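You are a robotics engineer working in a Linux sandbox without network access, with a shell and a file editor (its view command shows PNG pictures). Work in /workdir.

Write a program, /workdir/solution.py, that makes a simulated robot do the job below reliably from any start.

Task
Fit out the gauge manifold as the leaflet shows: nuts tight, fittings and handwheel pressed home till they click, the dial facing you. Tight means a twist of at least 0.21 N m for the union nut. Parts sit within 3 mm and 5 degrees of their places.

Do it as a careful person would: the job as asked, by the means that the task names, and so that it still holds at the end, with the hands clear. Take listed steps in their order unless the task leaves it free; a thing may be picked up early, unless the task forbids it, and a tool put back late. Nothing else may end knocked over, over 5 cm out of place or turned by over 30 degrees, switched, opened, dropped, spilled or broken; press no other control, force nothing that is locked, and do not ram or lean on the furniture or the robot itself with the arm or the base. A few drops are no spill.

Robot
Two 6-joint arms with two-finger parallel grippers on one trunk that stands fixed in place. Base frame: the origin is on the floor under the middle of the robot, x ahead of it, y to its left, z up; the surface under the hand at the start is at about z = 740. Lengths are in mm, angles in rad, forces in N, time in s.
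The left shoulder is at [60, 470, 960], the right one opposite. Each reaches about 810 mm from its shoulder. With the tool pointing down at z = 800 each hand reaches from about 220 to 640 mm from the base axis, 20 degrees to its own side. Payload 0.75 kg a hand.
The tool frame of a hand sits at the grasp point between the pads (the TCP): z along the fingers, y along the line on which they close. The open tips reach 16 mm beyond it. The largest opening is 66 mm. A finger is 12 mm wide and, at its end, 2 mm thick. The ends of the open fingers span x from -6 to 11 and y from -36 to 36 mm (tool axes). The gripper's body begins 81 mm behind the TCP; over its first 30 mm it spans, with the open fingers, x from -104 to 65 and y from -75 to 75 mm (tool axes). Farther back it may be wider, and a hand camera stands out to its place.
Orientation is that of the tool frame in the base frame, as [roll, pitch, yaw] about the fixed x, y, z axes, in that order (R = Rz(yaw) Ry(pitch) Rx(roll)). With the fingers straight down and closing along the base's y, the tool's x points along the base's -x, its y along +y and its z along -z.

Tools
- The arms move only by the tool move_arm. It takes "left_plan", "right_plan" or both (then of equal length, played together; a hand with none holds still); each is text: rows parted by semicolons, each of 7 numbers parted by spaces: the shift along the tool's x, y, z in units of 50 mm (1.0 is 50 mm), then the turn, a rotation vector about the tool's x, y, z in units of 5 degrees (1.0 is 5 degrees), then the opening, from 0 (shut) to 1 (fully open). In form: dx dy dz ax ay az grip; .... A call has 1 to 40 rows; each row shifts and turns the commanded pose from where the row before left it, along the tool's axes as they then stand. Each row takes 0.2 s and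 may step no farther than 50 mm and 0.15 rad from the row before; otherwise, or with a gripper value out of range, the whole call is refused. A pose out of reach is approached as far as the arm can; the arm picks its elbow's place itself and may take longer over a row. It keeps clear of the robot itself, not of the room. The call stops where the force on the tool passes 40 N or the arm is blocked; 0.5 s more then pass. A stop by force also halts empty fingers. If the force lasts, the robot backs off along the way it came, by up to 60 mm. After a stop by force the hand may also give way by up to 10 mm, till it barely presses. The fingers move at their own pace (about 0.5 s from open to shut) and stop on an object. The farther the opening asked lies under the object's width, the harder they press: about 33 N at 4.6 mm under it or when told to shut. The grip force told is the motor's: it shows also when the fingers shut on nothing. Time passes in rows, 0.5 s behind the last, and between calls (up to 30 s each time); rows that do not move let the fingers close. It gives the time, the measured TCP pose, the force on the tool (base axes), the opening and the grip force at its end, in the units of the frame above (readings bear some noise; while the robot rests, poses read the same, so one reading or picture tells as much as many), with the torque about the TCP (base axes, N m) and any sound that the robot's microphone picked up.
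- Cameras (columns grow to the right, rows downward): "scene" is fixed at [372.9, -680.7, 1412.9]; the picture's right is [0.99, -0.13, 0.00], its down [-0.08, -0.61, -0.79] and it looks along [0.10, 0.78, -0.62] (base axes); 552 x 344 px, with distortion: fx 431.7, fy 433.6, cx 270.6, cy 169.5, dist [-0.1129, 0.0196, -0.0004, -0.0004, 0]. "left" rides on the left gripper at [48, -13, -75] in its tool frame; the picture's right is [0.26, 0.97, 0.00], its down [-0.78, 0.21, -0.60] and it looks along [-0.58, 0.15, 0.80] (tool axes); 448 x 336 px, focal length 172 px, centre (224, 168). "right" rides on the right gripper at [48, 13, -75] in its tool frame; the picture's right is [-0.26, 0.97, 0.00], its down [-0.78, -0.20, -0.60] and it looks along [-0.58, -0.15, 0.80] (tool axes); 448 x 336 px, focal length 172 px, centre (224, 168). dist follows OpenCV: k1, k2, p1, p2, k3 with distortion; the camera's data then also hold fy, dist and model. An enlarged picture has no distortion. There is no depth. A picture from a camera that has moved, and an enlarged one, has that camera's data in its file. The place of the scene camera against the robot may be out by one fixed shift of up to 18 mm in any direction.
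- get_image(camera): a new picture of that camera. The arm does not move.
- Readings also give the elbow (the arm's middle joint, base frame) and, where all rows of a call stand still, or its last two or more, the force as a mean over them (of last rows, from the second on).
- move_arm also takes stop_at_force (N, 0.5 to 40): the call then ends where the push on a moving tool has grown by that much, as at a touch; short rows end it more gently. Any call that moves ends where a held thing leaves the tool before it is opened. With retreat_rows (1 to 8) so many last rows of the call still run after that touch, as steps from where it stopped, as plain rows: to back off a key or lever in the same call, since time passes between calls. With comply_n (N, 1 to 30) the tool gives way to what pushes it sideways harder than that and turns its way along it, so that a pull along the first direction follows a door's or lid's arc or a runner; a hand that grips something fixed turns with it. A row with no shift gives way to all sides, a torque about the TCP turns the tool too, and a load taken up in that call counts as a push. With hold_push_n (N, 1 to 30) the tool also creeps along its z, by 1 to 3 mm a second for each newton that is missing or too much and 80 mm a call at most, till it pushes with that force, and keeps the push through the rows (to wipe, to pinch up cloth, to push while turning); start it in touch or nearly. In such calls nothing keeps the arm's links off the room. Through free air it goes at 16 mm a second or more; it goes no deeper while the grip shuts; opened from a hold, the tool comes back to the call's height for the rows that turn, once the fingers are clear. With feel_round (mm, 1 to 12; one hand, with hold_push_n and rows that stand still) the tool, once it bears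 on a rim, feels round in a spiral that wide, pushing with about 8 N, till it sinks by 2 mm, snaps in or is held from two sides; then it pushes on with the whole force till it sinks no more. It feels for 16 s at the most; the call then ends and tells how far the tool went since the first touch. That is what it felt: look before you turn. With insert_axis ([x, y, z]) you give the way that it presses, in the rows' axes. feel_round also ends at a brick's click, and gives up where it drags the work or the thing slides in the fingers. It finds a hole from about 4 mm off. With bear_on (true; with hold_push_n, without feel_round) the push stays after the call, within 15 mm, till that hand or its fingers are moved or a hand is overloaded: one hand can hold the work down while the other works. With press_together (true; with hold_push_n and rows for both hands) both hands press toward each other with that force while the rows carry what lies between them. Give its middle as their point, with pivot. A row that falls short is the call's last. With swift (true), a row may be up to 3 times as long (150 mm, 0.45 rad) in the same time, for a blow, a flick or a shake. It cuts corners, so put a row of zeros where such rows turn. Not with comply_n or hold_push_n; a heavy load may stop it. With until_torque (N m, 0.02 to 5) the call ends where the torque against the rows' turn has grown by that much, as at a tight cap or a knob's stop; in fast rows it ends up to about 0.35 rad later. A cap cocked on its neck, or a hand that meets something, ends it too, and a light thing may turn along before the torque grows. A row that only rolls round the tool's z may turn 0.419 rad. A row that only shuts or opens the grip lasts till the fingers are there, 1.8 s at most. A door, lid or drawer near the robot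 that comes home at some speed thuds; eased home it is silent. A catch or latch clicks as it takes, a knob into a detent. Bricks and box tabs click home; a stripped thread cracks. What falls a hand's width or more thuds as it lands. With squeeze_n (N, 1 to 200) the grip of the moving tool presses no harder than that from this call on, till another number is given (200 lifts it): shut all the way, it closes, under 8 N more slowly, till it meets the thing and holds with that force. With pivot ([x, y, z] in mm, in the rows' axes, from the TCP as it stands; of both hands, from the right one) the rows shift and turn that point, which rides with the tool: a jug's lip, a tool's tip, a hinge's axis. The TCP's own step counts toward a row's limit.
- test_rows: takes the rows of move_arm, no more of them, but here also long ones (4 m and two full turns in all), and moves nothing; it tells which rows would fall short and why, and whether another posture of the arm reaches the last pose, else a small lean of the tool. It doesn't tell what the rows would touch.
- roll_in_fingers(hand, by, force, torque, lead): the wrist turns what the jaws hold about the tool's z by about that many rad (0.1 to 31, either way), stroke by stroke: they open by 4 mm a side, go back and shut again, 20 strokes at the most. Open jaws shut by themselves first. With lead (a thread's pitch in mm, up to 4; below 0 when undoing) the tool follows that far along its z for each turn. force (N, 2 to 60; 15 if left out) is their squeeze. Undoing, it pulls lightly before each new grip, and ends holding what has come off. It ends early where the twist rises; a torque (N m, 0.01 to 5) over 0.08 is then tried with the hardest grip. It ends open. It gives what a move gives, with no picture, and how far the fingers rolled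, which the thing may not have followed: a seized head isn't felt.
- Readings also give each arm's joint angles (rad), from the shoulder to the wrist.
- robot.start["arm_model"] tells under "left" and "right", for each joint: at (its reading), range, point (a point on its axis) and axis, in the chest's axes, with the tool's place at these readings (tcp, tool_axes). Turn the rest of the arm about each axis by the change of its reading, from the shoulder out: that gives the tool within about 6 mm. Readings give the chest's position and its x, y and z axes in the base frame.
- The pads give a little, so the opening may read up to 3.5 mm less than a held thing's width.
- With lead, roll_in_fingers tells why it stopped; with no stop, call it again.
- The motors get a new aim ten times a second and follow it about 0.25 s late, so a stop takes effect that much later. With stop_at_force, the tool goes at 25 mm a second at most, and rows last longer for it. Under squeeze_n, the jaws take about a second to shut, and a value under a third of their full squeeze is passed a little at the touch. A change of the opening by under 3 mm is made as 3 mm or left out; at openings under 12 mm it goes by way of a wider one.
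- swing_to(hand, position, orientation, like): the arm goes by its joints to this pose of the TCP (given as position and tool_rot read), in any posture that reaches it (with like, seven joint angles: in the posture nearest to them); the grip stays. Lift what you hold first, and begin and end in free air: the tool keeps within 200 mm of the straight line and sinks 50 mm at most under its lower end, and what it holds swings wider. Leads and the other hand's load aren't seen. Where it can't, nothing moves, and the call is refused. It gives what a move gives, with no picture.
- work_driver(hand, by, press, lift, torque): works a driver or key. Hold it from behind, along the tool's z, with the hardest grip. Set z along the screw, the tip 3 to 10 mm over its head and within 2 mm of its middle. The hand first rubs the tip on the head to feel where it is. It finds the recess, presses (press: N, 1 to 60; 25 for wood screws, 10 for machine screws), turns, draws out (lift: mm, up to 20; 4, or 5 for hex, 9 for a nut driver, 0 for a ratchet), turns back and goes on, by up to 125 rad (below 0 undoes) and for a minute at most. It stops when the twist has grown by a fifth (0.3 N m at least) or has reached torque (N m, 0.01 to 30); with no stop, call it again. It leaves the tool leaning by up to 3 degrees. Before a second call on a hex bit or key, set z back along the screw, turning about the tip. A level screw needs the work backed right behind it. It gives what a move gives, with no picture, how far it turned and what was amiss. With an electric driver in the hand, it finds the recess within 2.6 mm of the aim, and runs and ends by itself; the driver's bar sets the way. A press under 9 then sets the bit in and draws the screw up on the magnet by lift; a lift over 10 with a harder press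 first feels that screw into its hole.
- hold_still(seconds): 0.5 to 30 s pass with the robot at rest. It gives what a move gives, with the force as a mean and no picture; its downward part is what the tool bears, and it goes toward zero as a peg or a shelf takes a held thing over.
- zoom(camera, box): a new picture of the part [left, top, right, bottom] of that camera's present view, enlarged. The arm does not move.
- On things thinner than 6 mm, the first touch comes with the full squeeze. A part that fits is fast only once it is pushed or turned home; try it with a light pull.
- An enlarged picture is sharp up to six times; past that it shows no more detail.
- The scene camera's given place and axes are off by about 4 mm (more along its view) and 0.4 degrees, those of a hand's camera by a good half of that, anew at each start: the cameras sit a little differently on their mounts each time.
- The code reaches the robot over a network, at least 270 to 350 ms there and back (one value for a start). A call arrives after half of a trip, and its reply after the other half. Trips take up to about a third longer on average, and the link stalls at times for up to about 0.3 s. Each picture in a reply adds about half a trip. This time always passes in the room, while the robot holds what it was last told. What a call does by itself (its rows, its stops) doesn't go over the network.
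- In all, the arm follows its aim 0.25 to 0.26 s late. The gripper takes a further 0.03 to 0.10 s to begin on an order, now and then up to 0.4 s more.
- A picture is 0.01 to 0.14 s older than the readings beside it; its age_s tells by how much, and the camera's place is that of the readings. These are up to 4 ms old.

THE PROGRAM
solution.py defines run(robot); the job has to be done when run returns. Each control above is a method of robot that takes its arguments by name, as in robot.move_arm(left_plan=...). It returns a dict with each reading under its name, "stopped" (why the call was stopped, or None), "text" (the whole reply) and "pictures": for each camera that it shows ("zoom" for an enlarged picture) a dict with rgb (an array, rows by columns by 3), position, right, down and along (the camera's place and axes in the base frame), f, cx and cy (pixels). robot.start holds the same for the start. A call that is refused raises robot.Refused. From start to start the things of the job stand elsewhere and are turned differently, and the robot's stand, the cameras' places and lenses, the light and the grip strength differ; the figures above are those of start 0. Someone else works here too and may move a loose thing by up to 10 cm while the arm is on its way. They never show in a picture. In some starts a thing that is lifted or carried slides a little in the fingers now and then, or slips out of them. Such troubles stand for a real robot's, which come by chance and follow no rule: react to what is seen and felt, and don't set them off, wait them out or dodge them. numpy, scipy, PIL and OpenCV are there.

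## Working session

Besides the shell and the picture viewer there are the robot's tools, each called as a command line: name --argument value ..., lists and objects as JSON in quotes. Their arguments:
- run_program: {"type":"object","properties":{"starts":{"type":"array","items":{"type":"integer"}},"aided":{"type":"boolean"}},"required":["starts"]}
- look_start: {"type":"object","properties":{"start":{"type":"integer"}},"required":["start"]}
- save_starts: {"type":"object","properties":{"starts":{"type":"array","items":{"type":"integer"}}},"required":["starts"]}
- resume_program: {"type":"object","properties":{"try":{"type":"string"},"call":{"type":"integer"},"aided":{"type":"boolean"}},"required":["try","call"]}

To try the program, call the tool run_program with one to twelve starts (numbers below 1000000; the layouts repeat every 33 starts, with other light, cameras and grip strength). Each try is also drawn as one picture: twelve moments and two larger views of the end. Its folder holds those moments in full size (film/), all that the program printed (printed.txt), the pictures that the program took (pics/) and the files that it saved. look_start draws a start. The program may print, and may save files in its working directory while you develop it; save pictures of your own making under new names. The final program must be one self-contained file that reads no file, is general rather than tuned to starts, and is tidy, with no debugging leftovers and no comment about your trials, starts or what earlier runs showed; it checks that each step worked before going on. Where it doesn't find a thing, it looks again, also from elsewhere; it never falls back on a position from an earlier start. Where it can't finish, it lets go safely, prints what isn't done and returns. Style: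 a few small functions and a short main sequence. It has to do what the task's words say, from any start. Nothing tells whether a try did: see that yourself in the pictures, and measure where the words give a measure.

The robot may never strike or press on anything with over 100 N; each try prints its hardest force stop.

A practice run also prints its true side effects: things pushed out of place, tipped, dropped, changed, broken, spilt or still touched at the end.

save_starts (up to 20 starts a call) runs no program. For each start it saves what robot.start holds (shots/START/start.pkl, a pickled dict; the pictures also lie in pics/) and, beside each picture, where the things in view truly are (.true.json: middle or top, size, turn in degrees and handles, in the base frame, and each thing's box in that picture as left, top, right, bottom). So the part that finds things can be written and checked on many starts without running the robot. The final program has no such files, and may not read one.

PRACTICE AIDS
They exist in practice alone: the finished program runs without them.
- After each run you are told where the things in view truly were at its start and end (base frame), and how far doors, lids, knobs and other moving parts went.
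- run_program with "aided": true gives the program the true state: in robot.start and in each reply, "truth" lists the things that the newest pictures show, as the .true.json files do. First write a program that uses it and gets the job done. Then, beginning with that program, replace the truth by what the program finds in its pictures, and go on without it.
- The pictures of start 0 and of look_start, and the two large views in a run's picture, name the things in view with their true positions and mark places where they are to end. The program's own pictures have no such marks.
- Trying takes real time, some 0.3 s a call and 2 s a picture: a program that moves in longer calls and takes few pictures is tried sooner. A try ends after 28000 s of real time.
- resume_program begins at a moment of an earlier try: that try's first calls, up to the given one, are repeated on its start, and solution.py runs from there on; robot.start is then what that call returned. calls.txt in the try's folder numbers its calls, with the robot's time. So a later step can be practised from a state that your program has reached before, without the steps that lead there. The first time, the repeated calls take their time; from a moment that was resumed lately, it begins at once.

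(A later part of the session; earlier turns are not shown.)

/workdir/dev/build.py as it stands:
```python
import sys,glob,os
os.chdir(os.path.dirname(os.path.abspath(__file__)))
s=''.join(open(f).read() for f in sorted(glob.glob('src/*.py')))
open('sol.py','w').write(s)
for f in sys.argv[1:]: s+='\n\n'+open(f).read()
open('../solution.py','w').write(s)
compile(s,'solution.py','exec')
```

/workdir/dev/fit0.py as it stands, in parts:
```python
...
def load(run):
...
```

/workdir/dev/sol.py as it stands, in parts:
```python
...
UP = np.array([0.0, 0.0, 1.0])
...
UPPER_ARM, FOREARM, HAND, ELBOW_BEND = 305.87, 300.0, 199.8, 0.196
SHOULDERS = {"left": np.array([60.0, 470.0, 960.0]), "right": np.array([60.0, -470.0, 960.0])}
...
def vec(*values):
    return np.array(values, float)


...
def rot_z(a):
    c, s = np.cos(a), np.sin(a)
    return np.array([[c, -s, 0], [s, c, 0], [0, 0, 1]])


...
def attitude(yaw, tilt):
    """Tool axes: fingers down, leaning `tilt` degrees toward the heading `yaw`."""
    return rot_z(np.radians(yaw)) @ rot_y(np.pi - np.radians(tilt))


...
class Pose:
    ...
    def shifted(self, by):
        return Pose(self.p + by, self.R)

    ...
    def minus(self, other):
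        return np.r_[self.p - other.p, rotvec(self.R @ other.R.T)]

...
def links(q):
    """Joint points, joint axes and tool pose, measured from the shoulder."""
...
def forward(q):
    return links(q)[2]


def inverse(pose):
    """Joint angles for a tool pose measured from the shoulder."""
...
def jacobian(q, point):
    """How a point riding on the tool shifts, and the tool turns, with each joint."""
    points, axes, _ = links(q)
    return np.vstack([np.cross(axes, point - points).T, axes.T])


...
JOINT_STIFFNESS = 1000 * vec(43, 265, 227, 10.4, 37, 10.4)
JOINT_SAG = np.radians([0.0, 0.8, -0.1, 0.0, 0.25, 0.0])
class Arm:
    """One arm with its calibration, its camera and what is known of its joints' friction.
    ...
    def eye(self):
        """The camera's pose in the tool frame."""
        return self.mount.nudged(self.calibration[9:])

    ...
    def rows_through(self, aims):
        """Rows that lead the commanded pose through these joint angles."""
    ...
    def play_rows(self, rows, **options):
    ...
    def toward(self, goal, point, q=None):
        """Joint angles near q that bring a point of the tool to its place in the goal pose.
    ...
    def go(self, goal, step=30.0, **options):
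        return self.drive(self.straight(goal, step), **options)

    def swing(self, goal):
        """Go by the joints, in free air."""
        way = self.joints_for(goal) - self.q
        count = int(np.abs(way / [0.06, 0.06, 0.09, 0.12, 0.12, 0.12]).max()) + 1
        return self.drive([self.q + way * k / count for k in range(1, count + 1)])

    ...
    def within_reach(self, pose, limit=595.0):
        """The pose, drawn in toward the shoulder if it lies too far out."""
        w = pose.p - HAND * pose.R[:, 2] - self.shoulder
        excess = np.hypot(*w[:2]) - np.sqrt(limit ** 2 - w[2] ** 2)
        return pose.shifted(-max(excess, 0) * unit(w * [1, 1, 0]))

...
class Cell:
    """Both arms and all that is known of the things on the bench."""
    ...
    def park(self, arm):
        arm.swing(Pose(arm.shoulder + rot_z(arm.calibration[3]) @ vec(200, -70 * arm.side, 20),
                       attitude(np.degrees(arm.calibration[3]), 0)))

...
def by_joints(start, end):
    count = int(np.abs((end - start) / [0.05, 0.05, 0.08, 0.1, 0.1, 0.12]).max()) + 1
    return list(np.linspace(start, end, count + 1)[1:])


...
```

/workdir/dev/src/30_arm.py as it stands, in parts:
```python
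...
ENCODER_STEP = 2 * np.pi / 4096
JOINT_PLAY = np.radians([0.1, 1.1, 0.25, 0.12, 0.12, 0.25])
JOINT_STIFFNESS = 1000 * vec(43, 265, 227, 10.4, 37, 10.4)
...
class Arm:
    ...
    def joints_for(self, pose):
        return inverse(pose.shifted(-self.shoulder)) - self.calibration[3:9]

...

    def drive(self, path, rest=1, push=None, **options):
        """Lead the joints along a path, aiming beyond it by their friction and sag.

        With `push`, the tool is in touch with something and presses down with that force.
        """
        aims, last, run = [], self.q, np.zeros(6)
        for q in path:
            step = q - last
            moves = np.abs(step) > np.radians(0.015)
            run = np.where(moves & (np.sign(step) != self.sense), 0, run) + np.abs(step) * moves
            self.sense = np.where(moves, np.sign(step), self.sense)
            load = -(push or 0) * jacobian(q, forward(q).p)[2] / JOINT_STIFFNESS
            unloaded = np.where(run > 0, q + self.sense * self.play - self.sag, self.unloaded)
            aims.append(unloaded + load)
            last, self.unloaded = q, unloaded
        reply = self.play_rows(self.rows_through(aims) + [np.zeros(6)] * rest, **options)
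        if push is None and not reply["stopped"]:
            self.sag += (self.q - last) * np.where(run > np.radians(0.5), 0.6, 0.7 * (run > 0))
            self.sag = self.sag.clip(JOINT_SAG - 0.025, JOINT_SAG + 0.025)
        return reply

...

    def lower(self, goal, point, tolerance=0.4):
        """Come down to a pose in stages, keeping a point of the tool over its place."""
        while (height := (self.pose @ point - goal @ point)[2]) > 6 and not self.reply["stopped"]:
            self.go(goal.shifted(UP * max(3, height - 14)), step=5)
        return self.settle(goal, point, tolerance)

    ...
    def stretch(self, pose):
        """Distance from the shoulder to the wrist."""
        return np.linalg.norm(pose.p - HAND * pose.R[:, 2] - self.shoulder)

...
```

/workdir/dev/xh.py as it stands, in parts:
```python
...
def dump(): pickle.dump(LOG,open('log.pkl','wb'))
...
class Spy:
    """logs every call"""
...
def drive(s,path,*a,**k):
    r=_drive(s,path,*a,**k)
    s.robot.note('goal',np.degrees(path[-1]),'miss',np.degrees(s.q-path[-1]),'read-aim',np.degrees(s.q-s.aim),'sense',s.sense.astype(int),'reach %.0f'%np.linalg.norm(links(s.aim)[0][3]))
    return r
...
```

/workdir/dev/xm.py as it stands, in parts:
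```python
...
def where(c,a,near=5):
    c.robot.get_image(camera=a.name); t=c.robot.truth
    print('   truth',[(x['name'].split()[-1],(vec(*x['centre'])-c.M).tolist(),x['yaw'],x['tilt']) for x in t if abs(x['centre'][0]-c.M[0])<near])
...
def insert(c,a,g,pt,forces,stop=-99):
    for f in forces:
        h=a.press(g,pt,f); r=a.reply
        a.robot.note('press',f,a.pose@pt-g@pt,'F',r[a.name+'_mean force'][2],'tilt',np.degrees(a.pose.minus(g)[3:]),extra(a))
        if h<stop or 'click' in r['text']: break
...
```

```bash
cd /workdir; python3 - <<'E'
import pickle,numpy as np,glob
np.set_printoptions(precision=2,suppress=True,linewidth=250)
f=sorted(glob.glob('runs/*/out.pkl'))[-1]; print(f)
o=pickle.load(open(f,'rb'))
r=o['plain'][0]
for k in range(len(o['plain'])):
    print('%5.1f aim'%o['plain'][k,0],(o['plain'][k]-r)[[3,5]],*[(o[m][k]-r)[[7,8,9,11]] for m in o])
E
```

```text
runs/022_start5/out.pkl
  0.0 aim [0. 0.] [0. 0. 0. 0.] [ 0.03  1.01 -1.9   1.2 ] [ 0.01  1.02 -1.9   0.97] [ 0.02  1.46 -2.31  1.37]
 -0.4 aim [ 0.25 -0.12] [-0.    0.09 -0.2  -0.02] [ 0.03  1.09 -2.01  1.21] [ 0.02  1.08 -2.    0.99] [ 0.02  1.47 -2.02  0.98]
 -0.8 aim [ 0.49 -0.24] [ 0.01  0.12 -0.29 -0.01] [ 0.03  1.19 -1.22  0.5 ] [ 0.02  1.06 -1.91  0.97] [ 0.02  1.47 -2.02  1.19]
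 -1.2 aim [ 0.74 -0.36] [ 0.02  0.19 -0.32 -0.13] [ 0.04  1.18 -0.98  0.41] [ 0.02  1.08 -2.02  1.08] [ 0.02  1.48 -2.01  1.2 ]
 -1.6 aim [ 0.98 -0.48] [ 0.02  0.2  -0.31 -0.13] [ 0.03  1.18 -0.99  0.57] [-0.06  1.12 -2.11  1.09] [ 0.02  1.47 -1.39  0.56]
 -2.0 aim [ 1.22 -0.6 ] [ 0.04  0.21 -0.31 -0.13] [ 0.04  1.21 -0.4  -0.11] [-0.05  1.17 -1.62  0.57] [ 0.03  1.48 -0.7   0.28]
 -2.4 aim [ 1.46 -0.72] [ 0.03  0.21 -0.19 -0.3 ] [ 0.01  1.19 -0.31  0.09] [-0.05  1.21 -1.72  0.58] [ 0.04  1.49 -0.57  0.18]
 -2.8 aim [ 1.7  -0.83] [ 0.04  0.26  0.66 -0.7 ] [ 0.01  1.18  0.09 -0.24] [-0.06  1.18 -1.62  0.97] [ 0.04  1.47  0.21 -0.13]
 -3.2 aim [ 1.93 -0.95] [ 0.04  0.27  0.67 -0.7 ] [ 0.01  1.18  0.09 -0.24] [-0.06  1.21 -1.71  0.98] [ 0.04  1.43  0.21 -0.02]
 -3.6 aim [ 2.17 -1.06] [ 0.04  0.26  1.18 -1.04] [ 0.02  1.17  0.37 -0.3 ] [-0.06  1.21 -1.72  0.97] [ 0.04  1.43  0.29 -0.22]
 -4.0 aim [ 2.4  -1.18] [ 0.03  0.26  1.19 -1.04] [ 0.01  1.12  0.58 -0.12] [-0.    1.2  -1.73  0.96] [ 0.05  1.4   0.89 -0.65]
 -4.4 aim [ 2.63 -1.29] [ 0.03  0.27  1.36 -1.03] [ 0.03  1.09  0.79 -0.31] [ 0.    1.28 -1.8   0.96] [ 0.05  1.32  0.91 -0.64]
 -4.8 aim [ 2.86 -1.4 ] [ 0.03  0.25  1.39 -1.03] [ 0.01  1.09  1.37 -0.7 ] [ 0.    1.29 -1.8   0.96] [ 0.04  1.3   0.8  -0.28]
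 -5.2 aim [ 3.09 -1.52] [ 0.03  0.22  1.48 -1.04] [ 0.01  1.09  1.38 -0.68] [ 0.01  1.3  -1.79  0.91] [ 0.05  1.31  0.57 -0.28]
 -5.6 aim [ 3.32 -1.63] [ 0.04  0.23  1.72 -1.2 ] [ 0.01  1.07  1.31 -0.64] [ 0.    1.3  -1.9   0.97] [ 0.03  1.07  1.59 -1.09]
 -6.0 aim [ 3.55 -1.74] [ 0.04  0.22  1.77 -1.21] [ 0.04  1.    1.57 -0.71] [ 0.02  1.3  -1.92  0.89] [ 0.05  1.02  1.59 -0.8 ]
 -5.6 aim [ 3.32 -1.63] [ 0.04  0.19  1.86 -1.22] [ 0.03  1.01  1.47 -0.7 ] [ 0.04  1.32 -1.61  0.51] [ 0.04  1.    1.18 -0.7 ]
 -5.2 aim [ 3.09 -1.52] [ 0.04  0.21  1.76 -1.21] [ 0.02  0.9   1.58 -0.71] [ 0.04  1.34 -1.59  0.53] [ 0.04  1.    1.36 -0.92]
 -4.8 aim [ 2.86 -1.4 ] [ 0.04  0.19  1.75 -1.21] [ 0.02  0.91  1.5  -0.79] [ 0.02  1.31 -1.21  0.51] [ 0.04  0.9   1.31 -0.91]
 -4.4 aim [ 2.63 -1.29] [ 0.05  0.13  1.39 -1.03] [ 0.01  0.89  1.48 -1.19] [ 0.02  1.32 -1.9   1.2 ] [ 0.04  0.9   1.19 -0.82]
 -4.0 aim [ 2.4  -1.18] [ 0.05  0.1   1.2  -0.91] [ 0.03  0.78  0.89 -0.13] [ 0.03  1.33 -2.    1.21] [ 0.04  0.89  0.68 -0.52]
 -3.6 aim [ 2.17 -1.06] [ 0.05  0.1   1.08 -0.69] [-0.07  0.78  0.39 -0.  ] [ 0.02  1.38 -2.04  1.08] [ 0.04  0.81  0.69 -0.22]
 -3.2 aim [ 1.93 -0.95] [ 0.04  0.13  0.98 -0.63] [-0.06  0.78  0.38 -0.3 ] [ 0.03  1.42 -1.78  0.69] [0.04 0.79 0.26 0.1 ]
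 -2.8 aim [ 1.7  -0.83] [ 0.04  0.19  0.89 -0.65] [-0.04  0.77  0.38 -0.12] [ 0.03  1.41 -1.73  0.69] [ 0.03  0.8  -0.18 -0.01]
 -2.4 aim [ 1.46 -0.72] [ 0.04  0.12  0.58 -0.51] [-0.05  0.77  0.38 -0.23] [ 0.03  1.42 -1.72  0.7 ] [ 0.03  0.8  -0.29 -0.01]
 -2.0 aim [ 1.22 -0.6 ] [ 0.04  0.18  0.08 -0.3 ] [ 0.01  0.79  0.29 -0.39] [ 0.02  1.41 -1.74  0.67] [ 0.04  0.79 -0.53  0.39]
 -1.6 aim [ 0.98 -0.48] [ 0.04  0.2  -0.01 -0.28] [ 0.    0.71 -0.79  0.69] [ 0.02  1.4  -1.92  0.9 ] [ 0.03  0.77 -1.    0.5 ]
 -1.2 aim [ 0.74 -0.36] [ 0.04  0.2  -0.02 -0.28] [-0.    0.72 -0.9   0.69] [ 0.01  1.42 -2.01  0.92] [ 0.04  0.78 -1.62  0.51]
 -0.8 aim [ 0.49 -0.24] [ 0.03  0.2  -0.2  -0.13] [ 0.02  0.79 -0.58 -0.  ] [ 0.02  1.44 -2.01  0.91] [ 0.04  0.79 -1.9   0.8 ]
 -0.4 aim [ 0.25 -0.12] [ 0.04  0.42 -0.9   0.18] [ 0.01  0.76 -0.73  0.14] [ 0.02  1.41 -1.92  0.9 ] [ 0.04  0.98 -2.22  0.96]
  0.0 aim [0. 0.] [ 0.04  0.49 -0.93  0.17] [ 0.01  0.81 -0.91  0.18] [ 0.01  1.41 -1.92  0.89] [ 0.04  1.01 -2.31  1.21]
```

```bash
cd /workdir/dev; cat > e8.py <<'E'
def run(robot):
    robot=Spy(robot); a=Arm(robot,'left'); out={}
    q0=inverse(Pose(rot_z(-0.8)@vec(583,0,-150),attitude(-46,0)))
    a.play_rows(a.rows_through(by_joints(a.q,q0))+[np.zeros(6)]*3)
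    Z=np.zeros(6); e=np.eye(6)
    for mode,row in(('zero',Z),('x.005',e[0]*1e-4),('x.1',e[0]*2e-3),('y.5',e[1]*1e-2),('y1.5',e[1]*3e-2),('r.1',e[5]*.02),('r.5',e[5]*.1),('r2',e[5]*.4),('r2slow',None),('zero2',Z)):
        L=[]
        for k in range(12):
            if row is None: a.play_rows([e[5]*.02]*6+[-e[5]*.02]*6+[Z])
            else: a.play_rows([row*(-1)**k,Z])
            L.append(np.degrees(a.q-q0))
        out[mode]=np.array(L)
    pickle.dump(out,open('out.pkl','wb'))
E
python3 build.py xh.py e8.py
```

```text
(no output)
```

run_program --starts '[5]' --aided true

```text
start 5: the program ran to its end; ended at 180 s after 121 calls; force stops 0; side effects: none; picture: runs/023_start5/film.png
truly, at the start (base frame, mm): sealing ferrule middle [380.0, 16.0, 746.0], turned 67.0 degrees; sealing ferrule middle [526.0, 28.0, 746.0], turned 166.0 degrees; sealing ferrule middle [489.0, 127.0, 746.0], turned 107.0 degrees; sealing ferrule middle [276.0, 120.0, 746.0], turned -121.0 degrees; union nut middle [275.0, -151.0, 749.0], turned 96.0 degrees; dial gauge middle [570.0, -40.0, 792.0], turned -90.0 degrees; union nut middle [359.0, -276.0, 749.0], turned -39.0 degrees; vacuum sensor middle [570.0, 100.0, 792.0], turned -90.0 degrees; union nut middle [450.0, -264.0, 749.0], turned -32.0 degrees; vent fitting middle [570.0, -110.0, 779.0], turned -90.0 degrees; union nut middle [318.0, -4.0, 749.0], turned -147.0 degrees; hose nozzle middle [570.0, 30.0, 783.0], turned -90.0 degrees; valve handwheel middle [423.0, 212.0, 752.0], turned 163.0 degrees
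truly, at the end (base frame, mm): sealing ferrule middle [380.0, 16.0, 746.0], turned 67.0 degrees; sealing ferrule middle [526.0, 28.0, 746.0], turned 166.0 degrees; sealing ferrule middle [489.0, 127.0, 746.0], turned 107.0 degrees; sealing ferrule middle [276.0, 120.0, 746.0], turned -121.0 degrees; union nut middle [275.0, -151.0, 749.0], turned 96.0 degrees; dial gauge middle [570.0, -40.0, 792.0], turned -90.0 degrees; union nut middle [359.0, -276.0, 749.0], turned -39.0 degrees; vacuum sensor middle [570.0, 100.0, 792.0], turned -90.0 degrees; union nut middle [450.0, -264.0, 749.0], turned -32.0 degrees; vent fitting middle [570.0, -110.0, 779.0], turned -90.0 degrees; union nut middle [318.0, -4.0, 749.0], turned -147.0 degrees; hose nozzle middle [570.0, 30.0, 783.0], turned -90.0 degrees; valve handwheel middle [423.0, 212.0, 752.0], turned 163.0 degrees; leaflet middle [841.0, -17.0, 873.0], turned -78.0 degrees
```

```bash
cd /workdir; python3 - <<'E'
import pickle,numpy as np,glob
np.set_printoptions(precision=1,suppress=True,linewidth=250)
f=sorted(glob.glob('runs/*/out.pkl'))[-1]; print(f)
o=pickle.load(open(f,'rb'))
for m in o: print('%-7s'%m,'elbow',o[m][:,2],'wrist',o[m][:,4])
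E
```

```text
runs/023_start5/out.pkl
zero    elbow [0.7 0.6 0.5 0.5 0.5 0.4 0.4 0.4 0.3 0.3 0.3 0.3] wrist [ 0.  -0.  -0.  -0.  -0.  -0.  -0.  -0.   0.  -0.1 -0.1 -0.1]
x.005   elbow [0.3 0.3 0.3 0.3 0.2 0.2 0.2 0.2 0.2 0.2 0.2 0.2] wrist [-0.1 -0.1 -0.1 -0.1 -0.1 -0.1 -0.1 -0.1 -0.1 -0.1 -0.1 -0.1]
x.1     elbow [ 0.2 -0.3 -0.4 -0.5 -0.4 -0.4 -0.4 -0.4 -0.3 -0.3 -0.3 -0.3] wrist [-0.1  0.1  0.1  0.2  0.2  0.1  0.1  0.1  0.1  0.1  0.1  0.1]
y.5     elbow [-0.2 -0.2 -0.2 -0.2 -0.1 -0.1 -0.  -0.2 -0.2 -0.3 -0.4 -0.5] wrist [ 0.1  0.1  0.1  0.1 -0.  -0.   0.1  0.1  0.1  0.2  0.2  0.2]
y1.5    elbow [-0.5 -0.5 -0.5 -0.4 -0.4 -0.2 -0.1 -0.2 -0.1  0.4  0.5  0.5] wrist [ 0.3  0.2  0.1  0.1  0.1 -0.   0.   0.  -0.  -0.2 -0.2 -0.2]
r.1     elbow [-1.1 -1.1 -1.2 -1.2 -1.3 -1.2 -1.2 -1.9 -2.  -1.9 -1.9 -1.9] wrist [0.9 0.9 0.9 0.9 0.9 0.9 0.8 1.4 1.4 1.4 1.4 1.4]
r.5     elbow [-1.9 -1.7 -0.7 -0.5 -0.5 -1.1 -1.1 -1.2 -1.3 -1.3 -1.3 -1.4] wrist [1.4 1.2 0.5 0.3 0.3 1.  1.  1.  1.1 1.1 1.1 1.1]
r2      elbow [-1.4 -1.4 -1.8 -1.8 -0.8 -1.2 -1.3 -1.2 -1.3 -1.8 -1.7 -1.3] wrist [1.1 1.1 1.4 1.1 0.3 1.  0.9 1.  0.9 1.3 1.  0.7]
r2slow  elbow [-1.2 -1.9 -1.8 -1.2 -0.9 -1.1 -0.6 -0.7 -0.7 -0.9 -1.  -0.8] wrist [0.8 1.5 1.2 0.8 0.5 0.8 0.4 0.5 0.5 0.6 0.7 0.5]
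zero2   elbow [-0.9 -0.9 -0.9 -0.9 -0.9 -1.  -1.  -1.  -1.  -1.  -1.  -1. ] wrist [0.5 0.6 0.6 0.6 0.6 0.6 0.6 0.6 0.6 0.6 0.6 0.6]
```

```bash
cd /workdir; cat > dev/spyread.py <<'E'
import re,sys,numpy as np
sys.path.insert(0,'/workdir/dev')
def replies(path):
    out=[]; cur=None
    for l in open(path):
        if l.startswith('#'): cur={'call':l.strip(),'notes':[]}; out.append(cur)
        elif l.startswith('>>'):
            if cur: cur['notes'].append(l[3:].strip())
        elif ': ' in l and cur is not None:
            k,v=l.strip().split(': ',1)
            try: cur[k]=eval(v)
            except Exception: cur[k]=v
    return out
E
sed -n 1,22p runs/023_start5/spy.txt | cut -c1-120; python3 - <<'E'
import sys,pickle; sys.path.insert(0,'/workdir/dev')
from spyread import *; from sol import *
np.set_printoptions(precision=2,suppress=True,linewidth=250)
R=replies('runs/023_start5/spy.txt'); o=pickle.load(open('runs/023_start5/out.pkl','rb'))
q0=inverse(Pose(rot_z(-0.8)@vec(583,0,-150),attitude(-46,0))); k=1
for m in o:
    Q=[]
    for d in o[m]:
        r=R[k]; k+=1; q=q0+np.radians(d); w=np.r_[r['left_wrist_force'],1000*vec(*r['left_ft_torque'])]
        Q.append(d-np.degrees(jacobian(q,forward(q).p).T@w/JOINT_STIFFNESS))
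    Q=np.array(Q); print('%-6s'%m,'sh',Q[:,1].round(1),'el',Q[:,2].round(1),'wr',Q[:,4].round(1))
E
```

```text
#1 move_arm {'left_plan': '20 rows'}
t: 4.7
left_position: [464.3, 52.1, 813.5]
left_tool_rot: [-3.14, 0.0, 2.344]
left_wrist_force: [-17.1, 17.6, 1.2]
left_mean force: [-17.08, 17.02, 1.64]
left_ft_torque: [0.2, 0.15, 0.01]
left_grip_width: 66.0
left_finger_force: 0.0
left_joint angles: [0.801, 1.018, 0.0, 0.733, 0.002, 1.391, 0.002]
left_elbow: [259.2, 264.0, 1067.0]
right_position: [265.6, -117.1, 1087.7]
right_tool_rot: [-3.131, -0.004, 3.14]
right_wrist_force: [-0.5, -1.6, -1.5]
right_mean force: [-1.44, -1.56, -1.17]
right_ft_torque: [0.09, -0.03, 0.02]
right_grip_width: 66.0
right_finger_force: 0.1
right_joint angles: [1.044, 0.185, 0.0, 1.241, -0.002, 1.726, 1.044]
right_elbow: [116.9, -371.8, 1243.9]
left joints allow a turn about the tool's z of: [2.967, -2.967]
chest position: [-0.1, -0.2, 960.0]
zero   sh [-1.1 -1.1 -1.1 -1.  -0.8 -0.7 -0.7 -0.6 -0.5 -0.6 -0.3 -0.5] el [-0.6 -0.6 -0.6 -0.5 -0.3 -0.4 -0.4 -0.2 -0.2 -0.3 -0.1 -0.2] wr [-7.2 -6.4 -5.9 -5.4 -4.9 -4.6 -4.4 -3.8 -3.6 -3.6 -2.9 -2.9]
x.005  sh [-0.5 -0.5 -0.5 -0.4 -0.3 -0.3 -0.3 -0.3 -0.2 -0.2 -0.2 -0.2] el [-0.2 -0.2 -0.2 -0.1 -0.2 -0.2 -0.2 -0.1 -0.  -0.1 -0.1 -0.1] wr [-3.1 -2.8 -2.5 -2.4 -2.2 -2.3 -2.4 -1.8 -1.8 -1.8 -1.9 -1.9]
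x.1    sh [-0.1 -0.8 -0.8  0.6  0.2  0.3  0.2  0.3  0.2  0.3  0.5  0.3] el [-0.  -1.9 -1.8  0.1 -0.2 -0.1 -0.2 -0.2 -0.1 -0.   0.2 -0.1] wr [-2.  -8.  -6.9  2.2  1.   0.9  0.5  0.4  0.3  0.6  1.6  0.9]
y.5    sh [ 0.6 -0.1 -0.1  0.1  0.7  0.5 -0.7 -0.6 -0.6 -0.6 -0.4 -0.3] el [ 0.5 -0.7 -0.7 -0.4  0.8  0.6 -1.4 -1.7 -1.6 -1.7 -1.8 -1.7] wr [ 2.7 -2.5 -2.1 -1.   3.5  3.1 -6.1 -6.9 -6.4 -6.6 -6.4 -5.4]
y1.5   sh [ 0.2  0.9  0.8  0.7  0.1  0.9 -0.1  0.7  0.6  0.8  0.5 -0.3] el [-0.8  0.4  0.4  0.4 -0.7  0.7 -0.8  0.5  0.4  1.4  0.9 -0.4] wr [-1.9  3.5  3.5  3.2 -1.5  4.  -3.7  2.9  2.2  4.5  1.6 -4. ]
r.1    sh [-0.6 -0.3 -0.1 -0.1  1.   1.   0.3  0.1  0.7  0.7  0.8  0.8] el [-2.7 -2.4 -2.3 -2.2 -0.6 -0.5 -1.7 -2.9 -2.1 -2.  -2.  -2. ] wr [-7.  -5.4 -4.8 -4.3  3.2  2.9 -2.3 -3.8 -0.2 -0.1  0.1 -0.1]
r.5    sh [ 0.1  1.4  1.4  1.4  1.2 -0.1  0.1  0.2  0.2  0.3  0.4  0.2] el [-3.2 -0.8  0.3  0.5  0.4 -2.6 -2.3 -2.3 -2.3 -2.2 -2.2 -2.6] wr [-5.   4.5  5.3  5.1  5.3 -5.9 -5.  -4.3 -3.5 -3.2 -2.8 -4.4]
r2     sh [1.3 1.2 0.5 1.3 1.5 0.2 1.1 0.1 1.1 0.9 1.1 0.7] el [-0.8 -0.9 -2.6 -1.2  0.3 -2.3 -1.1 -2.4 -1.1 -2.  -1.4 -1.5] wr [ 3.   3.  -2.8  3.2  5.1 -4.3  1.4 -4.1  1.5 -0.2  2.2  0.1]
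r2slow sh [1.5 0.8 1.7 0.9 0.8 1.1 0.4 1.2 1.2 1.4 0.8 0.5] el [-0.2 -2.4 -0.8 -1.2 -1.2 -0.9 -1.4 -0.1 -0.2  0.1 -1.1 -1.4] wr [ 5.2 -2.1  5.1  0.9 -0.6  1.8 -2.8  3.7  2.7  5.1  0.5 -1.8]
zero2  sh [0.5 0.6 0.6 0.7 0.7 0.7 0.7 0.8 0.8 0.7 0.8 0.7] el [-1.4 -1.3 -1.3 -1.2 -1.2 -1.3 -1.3 -1.2 -1.2 -1.2 -1.1 -1.2] wr [-1.7 -0.9 -1.2 -0.8 -0.5 -0.5 -0.4 -0.2 -0.1  0.   0.1  0. ]
```

```bash
cd /workdir/dev; cat > e8.py <<'E'
def step_A(a,g,pt,push=None): a.drive([a.toward(g,pt)],push=push)
def step_C(a,g,pt,push=None,gain=0.3):
    s=a.sag.copy(); a.drive([a.toward(g,pt)]); a.sag=s+(a.sag-s)*gain/0.7
def step_E(a,g,pt,push=None,pure=True):
    d=a.toward(g,pt)-a.q
    flip=(np.abs(d)>np.radians(0.03))&(np.sign(d)!=a.sense); flip[1]=False
    a.sense=np.where(flip,np.sign(d),a.sense)
    aim=a.aim+0.8*d+flip*a.sense*a.play*1.2
    if pure:
        p0=forward(a.aim); w=links(aim+[0,-(aim-a.aim)[[1,2,4]].sum()*(push is None),0,0,0,0])[0][3]
        aim=inverse(Pose(w+HAND*p0.R[:,2],p0.R))
    a.play_rows(a.rows_through([aim])+[np.zeros(6)]); a.unloaded=aim
def step_B(a,g,pt,push=None): step_E(a,g,pt,push,False)
def step_W(a,g,pt,push=None):
    # waist and wrist pitch only (and the shoulder when descending)
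    pose=a.pose; miss=g@pt-pose@pt; J=jacobian(a.q,pose@pt-a.shoulder)[:3]; d=np.zeros(6)
    if push is None: d[[0,4]]=np.linalg.solve(J[:2][:,[0,4]],miss[:2])
    else: d[[0,1,4]]=np.linalg.solve(J[:,[0,1,4]],miss)
    flip=(np.abs(d)>np.radians(0.03))&(np.sign(d)!=a.sense); flip[1]=False
    a.sense=np.where(flip,np.sign(d),a.sense)
    aim=a.aim+0.8*d+flip*a.sense*a.play*1.2
    a.play_rows(a.rows_through([aim])+[np.zeros(6)]); a.unloaded=aim
def run(robot):
    robot=Spy(robot); a=Arm(robot,'left'); out={}; pt=vec(3,0,20); rng=np.random.default_rng(0)
    for trial in range(8):
      r,t,dy=[(560,0,0),(590,0,20),(575,20,-20),(590,20,0),(585,40,10),(540,10,0),(595,10,-15),(570,30,25)][trial]
      for name in'ACBEW':
        f=globals()['step_'+name]; R=attitude(-40+dy,t); g=Pose(a.shoulder+rot_z(-0.7)@vec(r,0,70)*[1,1,1]+HAND*R[:,2],R); g=a.within_reach(g,r)
        a.sag=JOINT_SAG.copy(); a.swing(a.within_reach(g.shifted(vec(-25,10,30)),r)); a.go(g.shifted(UP*12),step=8); a.go(g.shifted(UP*3),step=4); L=[]
        err=lambda:rot_z(0.7)@(a.pose@pt-g@pt)
        L.append(err())
        for k in range(5): f(a,g.shifted(UP*min(err()[2],3)),pt); L.append(err())
        for k in range(4): a.sense[1]=1; f(a,g.shifted(UP*(err()[2]-1.5)),pt,0); L.append(err())
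        out.setdefault(name,[]).append(L)
    pickle.dump(out,open('out.pkl','wb'))
E
python3 build.py xh.py e8.py
```

```text
(no output)
```

run_program --starts '[5]' --aided true

```text
start 5: the program ran to its end; ended at 662 s after 480 calls; force stops 0; side effects: none; picture: runs/024_start5/film.png
truly, at the start (base frame, mm): sealing ferrule middle [380.0, 16.0, 746.0], turned 67.0 degrees; sealing ferrule middle [526.0, 28.0, 746.0], turned 166.0 degrees; sealing ferrule middle [489.0, 127.0, 746.0], turned 107.0 degrees; sealing ferrule middle [276.0, 120.0, 746.0], turned -121.0 degrees; union nut middle [275.0, -151.0, 749.0], turned 96.0 degrees; dial gauge middle [570.0, -40.0, 792.0], turned -90.0 degrees; union nut middle [359.0, -276.0, 749.0], turned -39.0 degrees; vacuum sensor middle [570.0, 100.0, 792.0], turned -90.0 degrees; union nut middle [450.0, -264.0, 749.0], turned -32.0 degrees; vent fitting middle [570.0, -110.0, 779.0], turned -90.0 degrees; union nut middle [318.0, -4.0, 749.0], turned -147.0 degrees; hose nozzle middle [570.0, 30.0, 783.0], turned -90.0 degrees; valve handwheel middle [423.0, 212.0, 752.0], turned 163.0 degrees
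truly, at the end (base frame, mm): sealing ferrule middle [380.0, 16.0, 746.0], turned 67.0 degrees; sealing ferrule middle [526.0, 28.0, 746.0], turned 166.0 degrees; sealing ferrule middle [489.0, 127.0, 746.0], turned 107.0 degrees; sealing ferrule middle [276.0, 120.0, 746.0], turned -121.0 degrees; union nut middle [275.0, -151.0, 749.0], turned 96.0 degrees; dial gauge middle [570.0, -40.0, 792.0], turned -90.0 degrees; union nut middle [359.0, -276.0, 749.0], turned -39.0 degrees; vacuum sensor middle [572.0, 102.0, 792.0], turned -79.0 degrees; union nut middle [450.0, -264.0, 749.0], turned -32.0 degrees; vent fitting middle [570.0, -110.0, 779.0], turned -90.0 degrees; union nut middle [318.0, -4.0, 749.0], turned -147.0 degrees; hose nozzle middle [570.0, 30.0, 783.0], turned -90.0 degrees; valve handwheel middle [423.0, 212.0, 752.0], turned 163.0 degrees; leaflet middle [841.0, -17.0, 873.0], turned -78.0 degrees
```

```bash
cd /workdir; python3 - <<'E'
import pickle,numpy as np,glob
np.set_printoptions(precision=1,suppress=True,linewidth=250)
f=sorted(glob.glob('runs/*/out.pkl'))[-1]; print(f)
o=pickle.load(open(f,'rb'))
for m in o:
    L=np.array(o[m]); print(m,'rad',np.sqrt((L[...,0]**2).mean(0)),'tan',np.sqrt((L[...,1]**2).mean(0)),'z',L[...,2].mean(0),'max',np.abs(L[:,2:,0]).max().round(1))
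E
```

```text
runs/024_start5/out.pkl
A rad [1.7 1.  1.5 0.9 0.8 0.9 1.3 1.7 1.8 2. ] tan [1.  0.8 0.5 0.4 0.6 0.6 0.4 0.7 1.1 1.3] z [ 4.6  2.7  1.2  1.2  1.1  1.5  0.1  0.1 -0.1  0.6] max 5.1
C rad [1.5 1.  1.  0.6 0.7 0.9 0.8 1.4 1.3 1.4] tan [0.8 0.5 0.7 0.6 0.5 0.7 0.7 0.6 0.7 0.3] z [ 3.4  3.   1.4  1.5  1.1  0.9 -0.3 -2.1 -2.5 -3.8] max 3.1
B rad [1.3 1.  0.4 0.7 0.9 0.7 2.1 2.  1.1 1.2] tan [1.  0.8 0.6 0.8 0.6 0.5 0.5 0.7 0.3 1. ] z [ 3.9  1.3  0.9  0.5  0.9  0.9  1.  -2.  -0.5 -2.9] max 4.5
E rad [1.8 1.5 0.7 0.6 0.4 0.4 0.5 0.7 1.7 2. ] tan [0.5 0.7 0.8 0.5 0.4 0.6 0.6 0.6 0.5 0.5] z [3.7 3.3 3.2 2.2 0.8 0.7 0.3 0.3 1.5 1.5] max 4.5
W rad [1.5 0.7 1.4 0.7 0.9 1.  1.  0.9 1.1 0.7] tan [0.7 0.8 0.3 0.5 0.7 0.5 0.5 0.4 0.5 0.5] z [ 4.3  1.3  1.6  1.7  1.8  1.4  0.3 -0.2 -0.7 -1.1] max 2.6
```

```bash
cd /workdir; python3 - <<'E'
import sys,pickle; sys.path.insert(0,'/workdir/dev')
from spyread import *; from sol import *
np.set_printoptions(precision=2,suppress=True,linewidth=250)
R=replies('runs/023_start5/spy.txt'); X=[]
for r in R[1:]:
    q=np.delete(r['left_joint angles'],2)*[-1,1,1,-1,1,-1]; P=Pose(vec(*r['left_position'])-SHOULDERS['left'],Rotation.from_euler('xyz',r['left_tool_rot']).as_matrix())
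    w=P.p-HAND*P.R[:,2]; w0=links(q)[0][3]
    X.append([np.linalg.norm(w)-np.linalg.norm(w0),np.degrees(q[2]),np.degrees(q[4]),vec(*r['left_mean force'])@rot_z(-0.8)[:,0] if 'left_mean force' in r else vec(*r['left_wrist_force'])@rot_z(-0.8)[:,0]])
X=np.array(X); print(X[24:48].T); print(X[60:108:2].T); print(np.corrcoef(X.T)); print(np.corrcoef(np.diff(X,axis=0).T))
E
```

```text
[[  0.2   -0.03   0.04   0.01  -0.15  -0.07  -0.16  -0.33   0.    -0.09  -0.18   0.12   0.04  -0.12  -0.12  -0.05  -0.1    0.06  -0.1   -0.2   -0.44   0.01  -0.31  -0.25]
 [ 41.48  41.02  40.91  40.79  40.91  40.91  40.91  40.91  41.02  41.02  41.02  41.02  41.08  41.08  41.08  41.08  41.2   41.2   41.31  41.08  41.08  41.02  40.91  40.79]
 [ 79.58  79.81  79.81  79.93  79.93  79.81  79.81  79.81  79.81  79.81  79.81  79.81  79.81  79.81  79.81  79.81  79.7   79.7   79.81  79.81  79.81  79.93  79.93  79.93]
 [ -5.85 -27.29 -24.04   7.94   3.26   3.05   1.62   1.13   1.     2.62   5.23   2.9    9.75  -9.4   -7.92  -3.46  12.8   11.47 -21.43 -23.9  -22.07 -23.55 -22.91 -19.45]]
[[  0.25  -0.02   0.02   0.07  -0.27   0.03  -0.07  -0.32  -0.09   0.05  -0.2    0.1   -0.1   -0.36  -0.14  -0.16  -0.23   0.18  -0.16  -0.13   0.19   0.07   0.02  -0.23]
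 [ 40.22  40.11  39.99  40.11  39.3   39.42  39.42  40.62  40.79  40.22  39.99  39.99  39.88  39.48  40.51  39.99  39.99  39.59  40.11  39.48  40.39  40.68  40.62  40.28]
 [ 80.62  80.62  80.62  80.5   81.07  81.07  81.07  80.21  79.98  80.67  80.79  80.79  80.79  81.07  79.98  80.62  80.62  80.67  80.5   80.9   80.21  80.1   80.21  80.39]
 [-26.8  -19.73   9.   -10.39  -4.11  -3.46 -21.7   16.9   17.54 -20.66 -16.13 -13.44   7.87 -13.79  17.05   3.11   3.41   5.44  15.71  13.99  -4.39 -11.61   7.51  -0.29]]
[[ 1.    0.    0.01  0.01]
 [ 0.    1.   -0.96 -0.1 ]
 [ 0.01 -0.96  1.   -0.04]
 [ 0.01 -0.1  -0.04  1.  ]]
[[ 1.    0.05 -0.03  0.01]
 [ 0.05  1.   -0.9   0.21]
 [-0.03 -0.9   1.   -0.37]
 [ 0.01  0.21 -0.37  1.  ]]
```

```bash
cd /workdir; cat > dev/fric.py <<'E'
import re,sys,numpy as np
np.set_printoptions(precision=2,suppress=True,linewidth=250)
for run in sys.argv[1:]:
    G=[]
    for l in open(f'/workdir/runs/{run}/spy.txt'):
        if l.startswith('>> goal'):
            v=[np.array(x.split(),float) for x in re.findall(r'\[([^\]]*)\]',l)]; G.append(v)
    G=np.array(G); q=G[:,0]+G[:,1]; d=np.diff(q,axis=0); e=G[1:,2]; s=G[1:,3]
    print(run,len(G))
    for sg in(1,-1):
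        M=[(d[:,j]*sg>0.25)&(s[:,j]==sg) for j in range(6)]
        print('  ',sg,'med',np.array([np.median(e[M[j],j]) for j in range(6)]),'mad',np.array([1.48*np.median(np.abs(e[M[j],j]-np.median(e[M[j],j]))) for j in range(6)]),[int(m.sum()) for m in M])
E
python3 dev/fric.py 024_start5 020_start5 018_start6
```

```text
024_start5 264
   1 med [-0.11  0.19 -1.09 -0.38  0.75 -0.03] mad [0.1  0.55 0.71 0.28 0.55 0.18] [43, 93, 87, 29, 76, 59]
   -1 med [ 0.1   2.6  -0.89 -0.29  0.64  0.22] mad [0.12 0.37 0.87 0.24 0.43 0.22] [39, 43, 64, 27, 97, 69]
020_start5 99
   1 med [-0.05 -0.39 -0.32 -0.23  0.16 -0.12] mad [0.18 0.4  0.33 0.1  0.46 0.15] [9, 21, 27, 7, 21, 14]
   -1 med [ 0.13  1.43 -0.26  0.16  0.2   0.19] mad [0.1  0.89 0.51 0.19 0.25 0.21] [9, 12, 22, 9, 35, 15]
018_start6 204
   1 med [-0.17 -0.98 -0.51  0.02 -0.14 -0.18] mad [0.12 0.33 0.4  0.36 0.55 0.27] [11, 42, 28, 10, 34, 24]
   -1 med [ 0.09  1.48  0.41 -0.03  0.21  0.03] mad [0.16 0.56 0.67 0.24 0.38 0.37] [10, 16, 24, 19, 49, 25]
```

```bash
cd /workdir; cat > /tmp/d.py <<'E'
import re,sys,numpy as np
sys.path.insert(0,'/workdir/dev'); from sol import *
np.set_printoptions(precision=1,suppress=True,linewidth=200)
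for run in sys.argv[1:]:
    G=[]
    for l in open(f'/workdir/runs/{run}/spy.txt'):
        if l.startswith('>> goal'): G.append([np.array(x.split(),float) for x in re.findall(r'\[([^\]]*)\]',l)])
    G=np.array(G); out=[]
    for goal,miss,e,s in G:
        q=np.radians(goal+miss); aim=q-np.radians(e)
        out.append((np.linalg.norm(links(aim)[0][3]),np.linalg.norm(links(q)[0][3])-np.linalg.norm(links(aim)[0][3]),e[2],e[4],e[2]+2*e[4]))
    out=np.array(out); n=len(out)//24*24
    print(run); print(np.median(out[:n].reshape(24,-1,5),axis=1).T)
E
python3 /tmp/d.py 024_start5 018_start6 020_start5
```

```text
024_start5
[[559.9 558.9 558.1 588.4 589.4 589.  573.2 575.3 574.6 590.3 588.2 588.2 586.1 585.  584.  539.  540.1 539.8 594.2 596.3 594.1 569.  569.1 568.7]
 [  0.7   1.3   2.5   2.3   1.2   2.4   2.7   1.2   2.1   2.4   2.3   2.6   2.1   1.2   1.4   1.    1.1   1.    1.    1.6   2.2   1.8   1.6   1.9]
 [ -0.3  -0.6  -1.1  -1.9  -1.   -2.1  -1.6  -0.7  -1.   -1.9  -2.   -2.   -1.6  -0.8  -1.   -0.4  -0.5  -0.4  -1.   -1.7  -1.7  -0.8  -0.9  -1.1]
 [  0.3   0.6   0.7   0.9   0.8   1.1   0.8   0.3   0.7   1.1   0.9   1.2   0.8   0.5   0.7   0.3  -0.    0.2   0.8   1.    1.    0.5   0.7   0.7]
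 [  0.6   0.5   0.5   0.1   0.1   0.3   0.2   0.1   0.4   0.3   0.    0.3   0.3   0.3   0.3   0.1  -0.1   0.1   0.    0.3   0.3   0.2   0.3   0.1]]
018_start6
[[467.  469.5 504.2 505.9 504.8 502.4 380.6 502.  500.4 498.5 497.4 499.5 497.1 575.8 575.4 415.  421.4 430.6 430.6 426.  427.3 473.8 474.  471.3]
 [  0.2  -0.2   1.1   0.5   0.9   3.1   1.1   1.    2.5   2.1   2.3   1.6   2.4  -0.4   1.4   0.8  -2.6  -2.2  -0.    3.4   1.4  -1.1  -0.3   0.8]
 [ -0.1   0.1  -0.4  -0.2  -0.3  -1.   -0.3  -0.3  -0.8  -0.7  -0.8  -0.5  -0.8   0.2  -0.8  -0.2   0.7   0.6   0.   -0.9  -0.4   0.3   0.1  -0.2]
 [  0.    0.2   0.3   0.    0.3   0.4   0.6   0.5   0.8   0.5   0.8   0.3   0.3  -0.3  -0.1   0.2  -0.3  -0.1  -0.   -1.   -0.3  -0.   -0.    0. ]
 [ -0.1   0.5   0.2   0.    0.   -0.5   0.7   0.4   0.6   0.3   0.7   0.2  -0.1  -0.2  -1.    0.3  -0.2   0.4  -0.1  -2.9  -0.3   0.2   0.1  -0. ]]
020_start5
[[415.9 558.4 457.6 556.2 556.2 557.6 556.9 534.  535.2 535.8 534.1 532.8 472.3 414.1 580.8 580.9 581.2 588.2 590.5 590.  570.3 570.7 570.5 570. ]
 [  1.1  -1.4   0.5   0.5   0.9   1.6   2.    1.2  -0.6   0.    0.8   1.6   0.9  -1.3   0.    0.1   0.8   0.7  -0.4   0.3   1.2   0.3   1.1   1.7]
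 [ -0.2   0.7  -0.1  -0.3  -0.4  -0.8  -1.   -0.5   0.3  -0.   -0.3  -0.7  -0.2   0.3  -0.   -0.1  -0.6  -0.5   0.4  -0.3  -0.7  -0.2  -0.6  -0.9]
 [  0.1  -0.2   0.3   0.2   0.4   0.5   0.5   0.2   0.1   0.3   0.3   0.2   0.    0.1   0.3  -0.    0.3   0.2   0.    0.2   0.5   0.2   0.5   0.6]
 [  0.1   0.3   0.6   0.1   0.4   0.3   0.1  -0.    0.5   0.5   0.1  -0.3   0.1   0.3   0.6  -0.2  -0.1   0.1   0.5   0.1   0.4   0.4   0.6   0.3]]
```

```bash
cd /workdir/dev
python3 - <<'E'
s=open('src/30_arm.py').read()
a=s.index('    def drive('); b=s.index('    def lower(')
s=s[:a]+'''    def drive(self, path, push=None, **options):
        """Lead the joints along a path, aiming beyond it by their friction and sag.

        With `push`, the tool is in touch with something and presses down with that force.
        """
        aims, last, moved = [], self.q, False
        for q in path:
            moves = np.abs(q - last) > np.radians(0.015)
            sense = np.where(moves, np.sign(q - last), self.sense * REST)
            self.unloaded = np.where(moves, q - self.sag, self.unloaded - self.sense * self.play) + sense * self.play
            aims.append(self.unloaded - (push or 0) * jacobian(q, forward(q).p)[2] / JOINT_STIFFNESS)
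            self.sense, last, moved = sense, q, moves
        reply = self.play_rows(self.rows_through(aims) + [np.zeros(6)], **options)
        if push is None and not reply["stopped"]:
            self.sag = (self.sag + GAIN * moved * (self.q - last)).clip(JOINT_SAG - 0.04, JOINT_SAG + 0.04)
        return reply

    def step_to(self, goal, point, level):
        """Joint angles that bring a point of the tool to its place in the goal pose, or just over it if `level`.

        The waist and the wrist's pitch make the fine corrections, as they have the least friction.
        """
        miss = goal @ point - self.pose @ point
        J = jacobian(self.q + self.calibration[3:9], self.pose @ point - self.shoulder)[:3]
        step = self.joints_for(goal.shifted(-UP * miss[2] * level)) - self.q
        step *= np.abs(step) > np.radians([np.inf, np.inf, 1.2, 0.5, np.inf, 0.7])
        fine = [0, 4] if level else [0, 4, 1]
        step[fine] = np.linalg.solve(J[:len(fine), fine], (miss - J @ step)[:len(fine)])
        return self.q + step

    def settle(self, goal, point, tolerance):
        """Bring a point of the tool exactly over its place in the goal pose; tell how far off it is."""
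        for _ in range(10):
            miss = goal @ point - self.pose @ point
            if np.hypot(*miss[:2]) < tolerance and miss[2] > -1.2:
                break
            self.drive([self.step_to(goal, point, level=miss[2] > -1.2)])
        return goal @ point - self.pose @ point

    def press(self, goal, point, force, sink=1.0):
        """Push a point of the tool a step down (or pull it up) the line over its place in the goal pose.

        Tells its height over that place.
        """
        height = (self.pose @ point - goal @ point)[2]
        self.drive([self.step_to(goal.shifted(UP * (height - sink)), point, level=False)], push=force)
        return (self.pose @ point - goal @ point)[2]

'''+s[b:]
s=s.replace('JOINT_PLAY = np.radians([0.1, 1.1, 0.25, 0.12, 0.12, 0.25])','REST, GAIN = 0.3, 0.5\nJOINT_PLAY = np.radians([0.1, 1.15, 0.25, 0.1, 0.1, 0.17])')
open('src/30_arm.py','w').write(s)
E
cat > e8.py <<'E'
def run(robot):
    robot=Spy(robot); a=Arm(robot,'left'); b=Arm(robot,'right'); out={}; pt=vec(3,0,20); Cell.park(None,b); h=-1.1
    for trial in range(8):
      r,t,dy=[(560,0,0),(590,0,20),(575,20,-20),(590,20,0),(585,40,10),(540,10,0),(595,10,-15),(570,30,25)][trial]
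      for name,rest,gain,learn in(('r.3 g.5',.3,.5,0),('r1 g.5',1,.5,0),('r.3 g.8',.3,.8,0),('r.3 g.3',.3,.3,0),('r.3 g.5 L',.3,.5,1)):
        globals().update(REST=rest,GAIN=gain); R=attitude(np.degrees(h)+dy,t); g=Pose(a.shoulder+rot_z(h)@vec(r,0,50)*[1,1,1]+HAND*R[:,2],R); g=a.within_reach(g,r)
        a.sag=JOINT_SAG.copy(); a.swing(a.within_reach(g.shifted(vec(-25,10,30)),r)); a.go(g.shifted(UP*12),step=8); a.go(g.shifted(UP*4),step=4); L=[]
        err=lambda:np.r_[rot_z(-h)@(a.pose@pt-g@pt),np.degrees(np.linalg.norm(a.pose.minus(g)[3:]))]
        L.append(err())
        for k in range(4): a.drive([a.step_to(g,pt,True)]); L.append(err())
        for k in range(5): a.press(g,pt,None if learn else 0,1.5); L.append(err())
        for k in range(4): a.press(g,pt,None if learn else 0,-3); L.append(err())
        out.setdefault(name,[]).append(L)
    pickle.dump(out,open('out.pkl','wb'))
E
python3 build.py xh.py e8.py
```

```text
(no output)
```

run_program --starts '[6]' --aided true

```text
start 6: the program ran to its end; ended at 861 s after 641 calls; force stops 0; side effects: none; picture: runs/025_start6/film.png
truly, at the start (base frame, mm): sealing ferrule middle [505.0, 42.0, 746.0], turned -94.0 degrees; sealing ferrule middle [475.0, 118.0, 746.0], turned 54.0 degrees; sealing ferrule middle [431.0, -76.0, 746.0], turned -143.0 degrees; sealing ferrule middle [404.0, -162.0, 746.0], turned -110.0 degrees; union nut middle [296.0, 97.0, 749.0], turned -69.0 degrees; dial gauge middle [570.0, -140.0, 792.0], turned -90.0 degrees; union nut middle [649.0, -186.0, 749.0], turned -71.0 degrees; vacuum sensor middle [570.0, 0.0, 792.0], turned -90.0 degrees; union nut middle [557.0, -327.0, 749.0], turned 169.0 degrees; vent fitting middle [570.0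, -210.0, 779.0], turned -90.0 degrees; union nut middle [398.0, -301.0, 749.0], turned -172.0 degrees; hose nozzle middle [570.0, -70.0, 783.0], turned -90.0 degrees; valve handwheel middle [310.0, -130.0, 752.0], turned -114.0 degrees
truly, at the end (base frame, mm): sealing ferrule middle [505.0, 42.0, 746.0], turned -94.0 degrees; sealing ferrule middle [475.0, 118.0, 746.0], turned 54.0 degrees; sealing ferrule middle [431.0, -76.0, 746.0], turned -143.0 degrees; sealing ferrule middle [404.0, -162.0, 746.0], turned -110.0 degrees; union nut middle [296.0, 97.0, 749.0], turned -69.0 degrees; dial gauge middle [570.0, -140.0, 792.0], turned -90.0 degrees; union nut middle [649.0, -186.0, 749.0], turned -71.0 degrees; vacuum sensor middle [570.0, 0.0, 792.0], turned -90.0 degrees; union nut middle [557.0, -327.0, 749.0], turned 169.0 degrees; vent fitting middle [570.0, -210.0, 779.0], turned -90.0 degrees; union nut middle [398.0, -301.0, 749.0], turned -172.0 degrees; hose nozzle middle [570.0, -70.0, 783.0], turned -90.0 degrees; valve handwheel middle [310.0, -130.0, 752.0], turned -114.0 degrees; leaflet middle [829.0, -213.0, 873.0], turned -82.0 degrees
```

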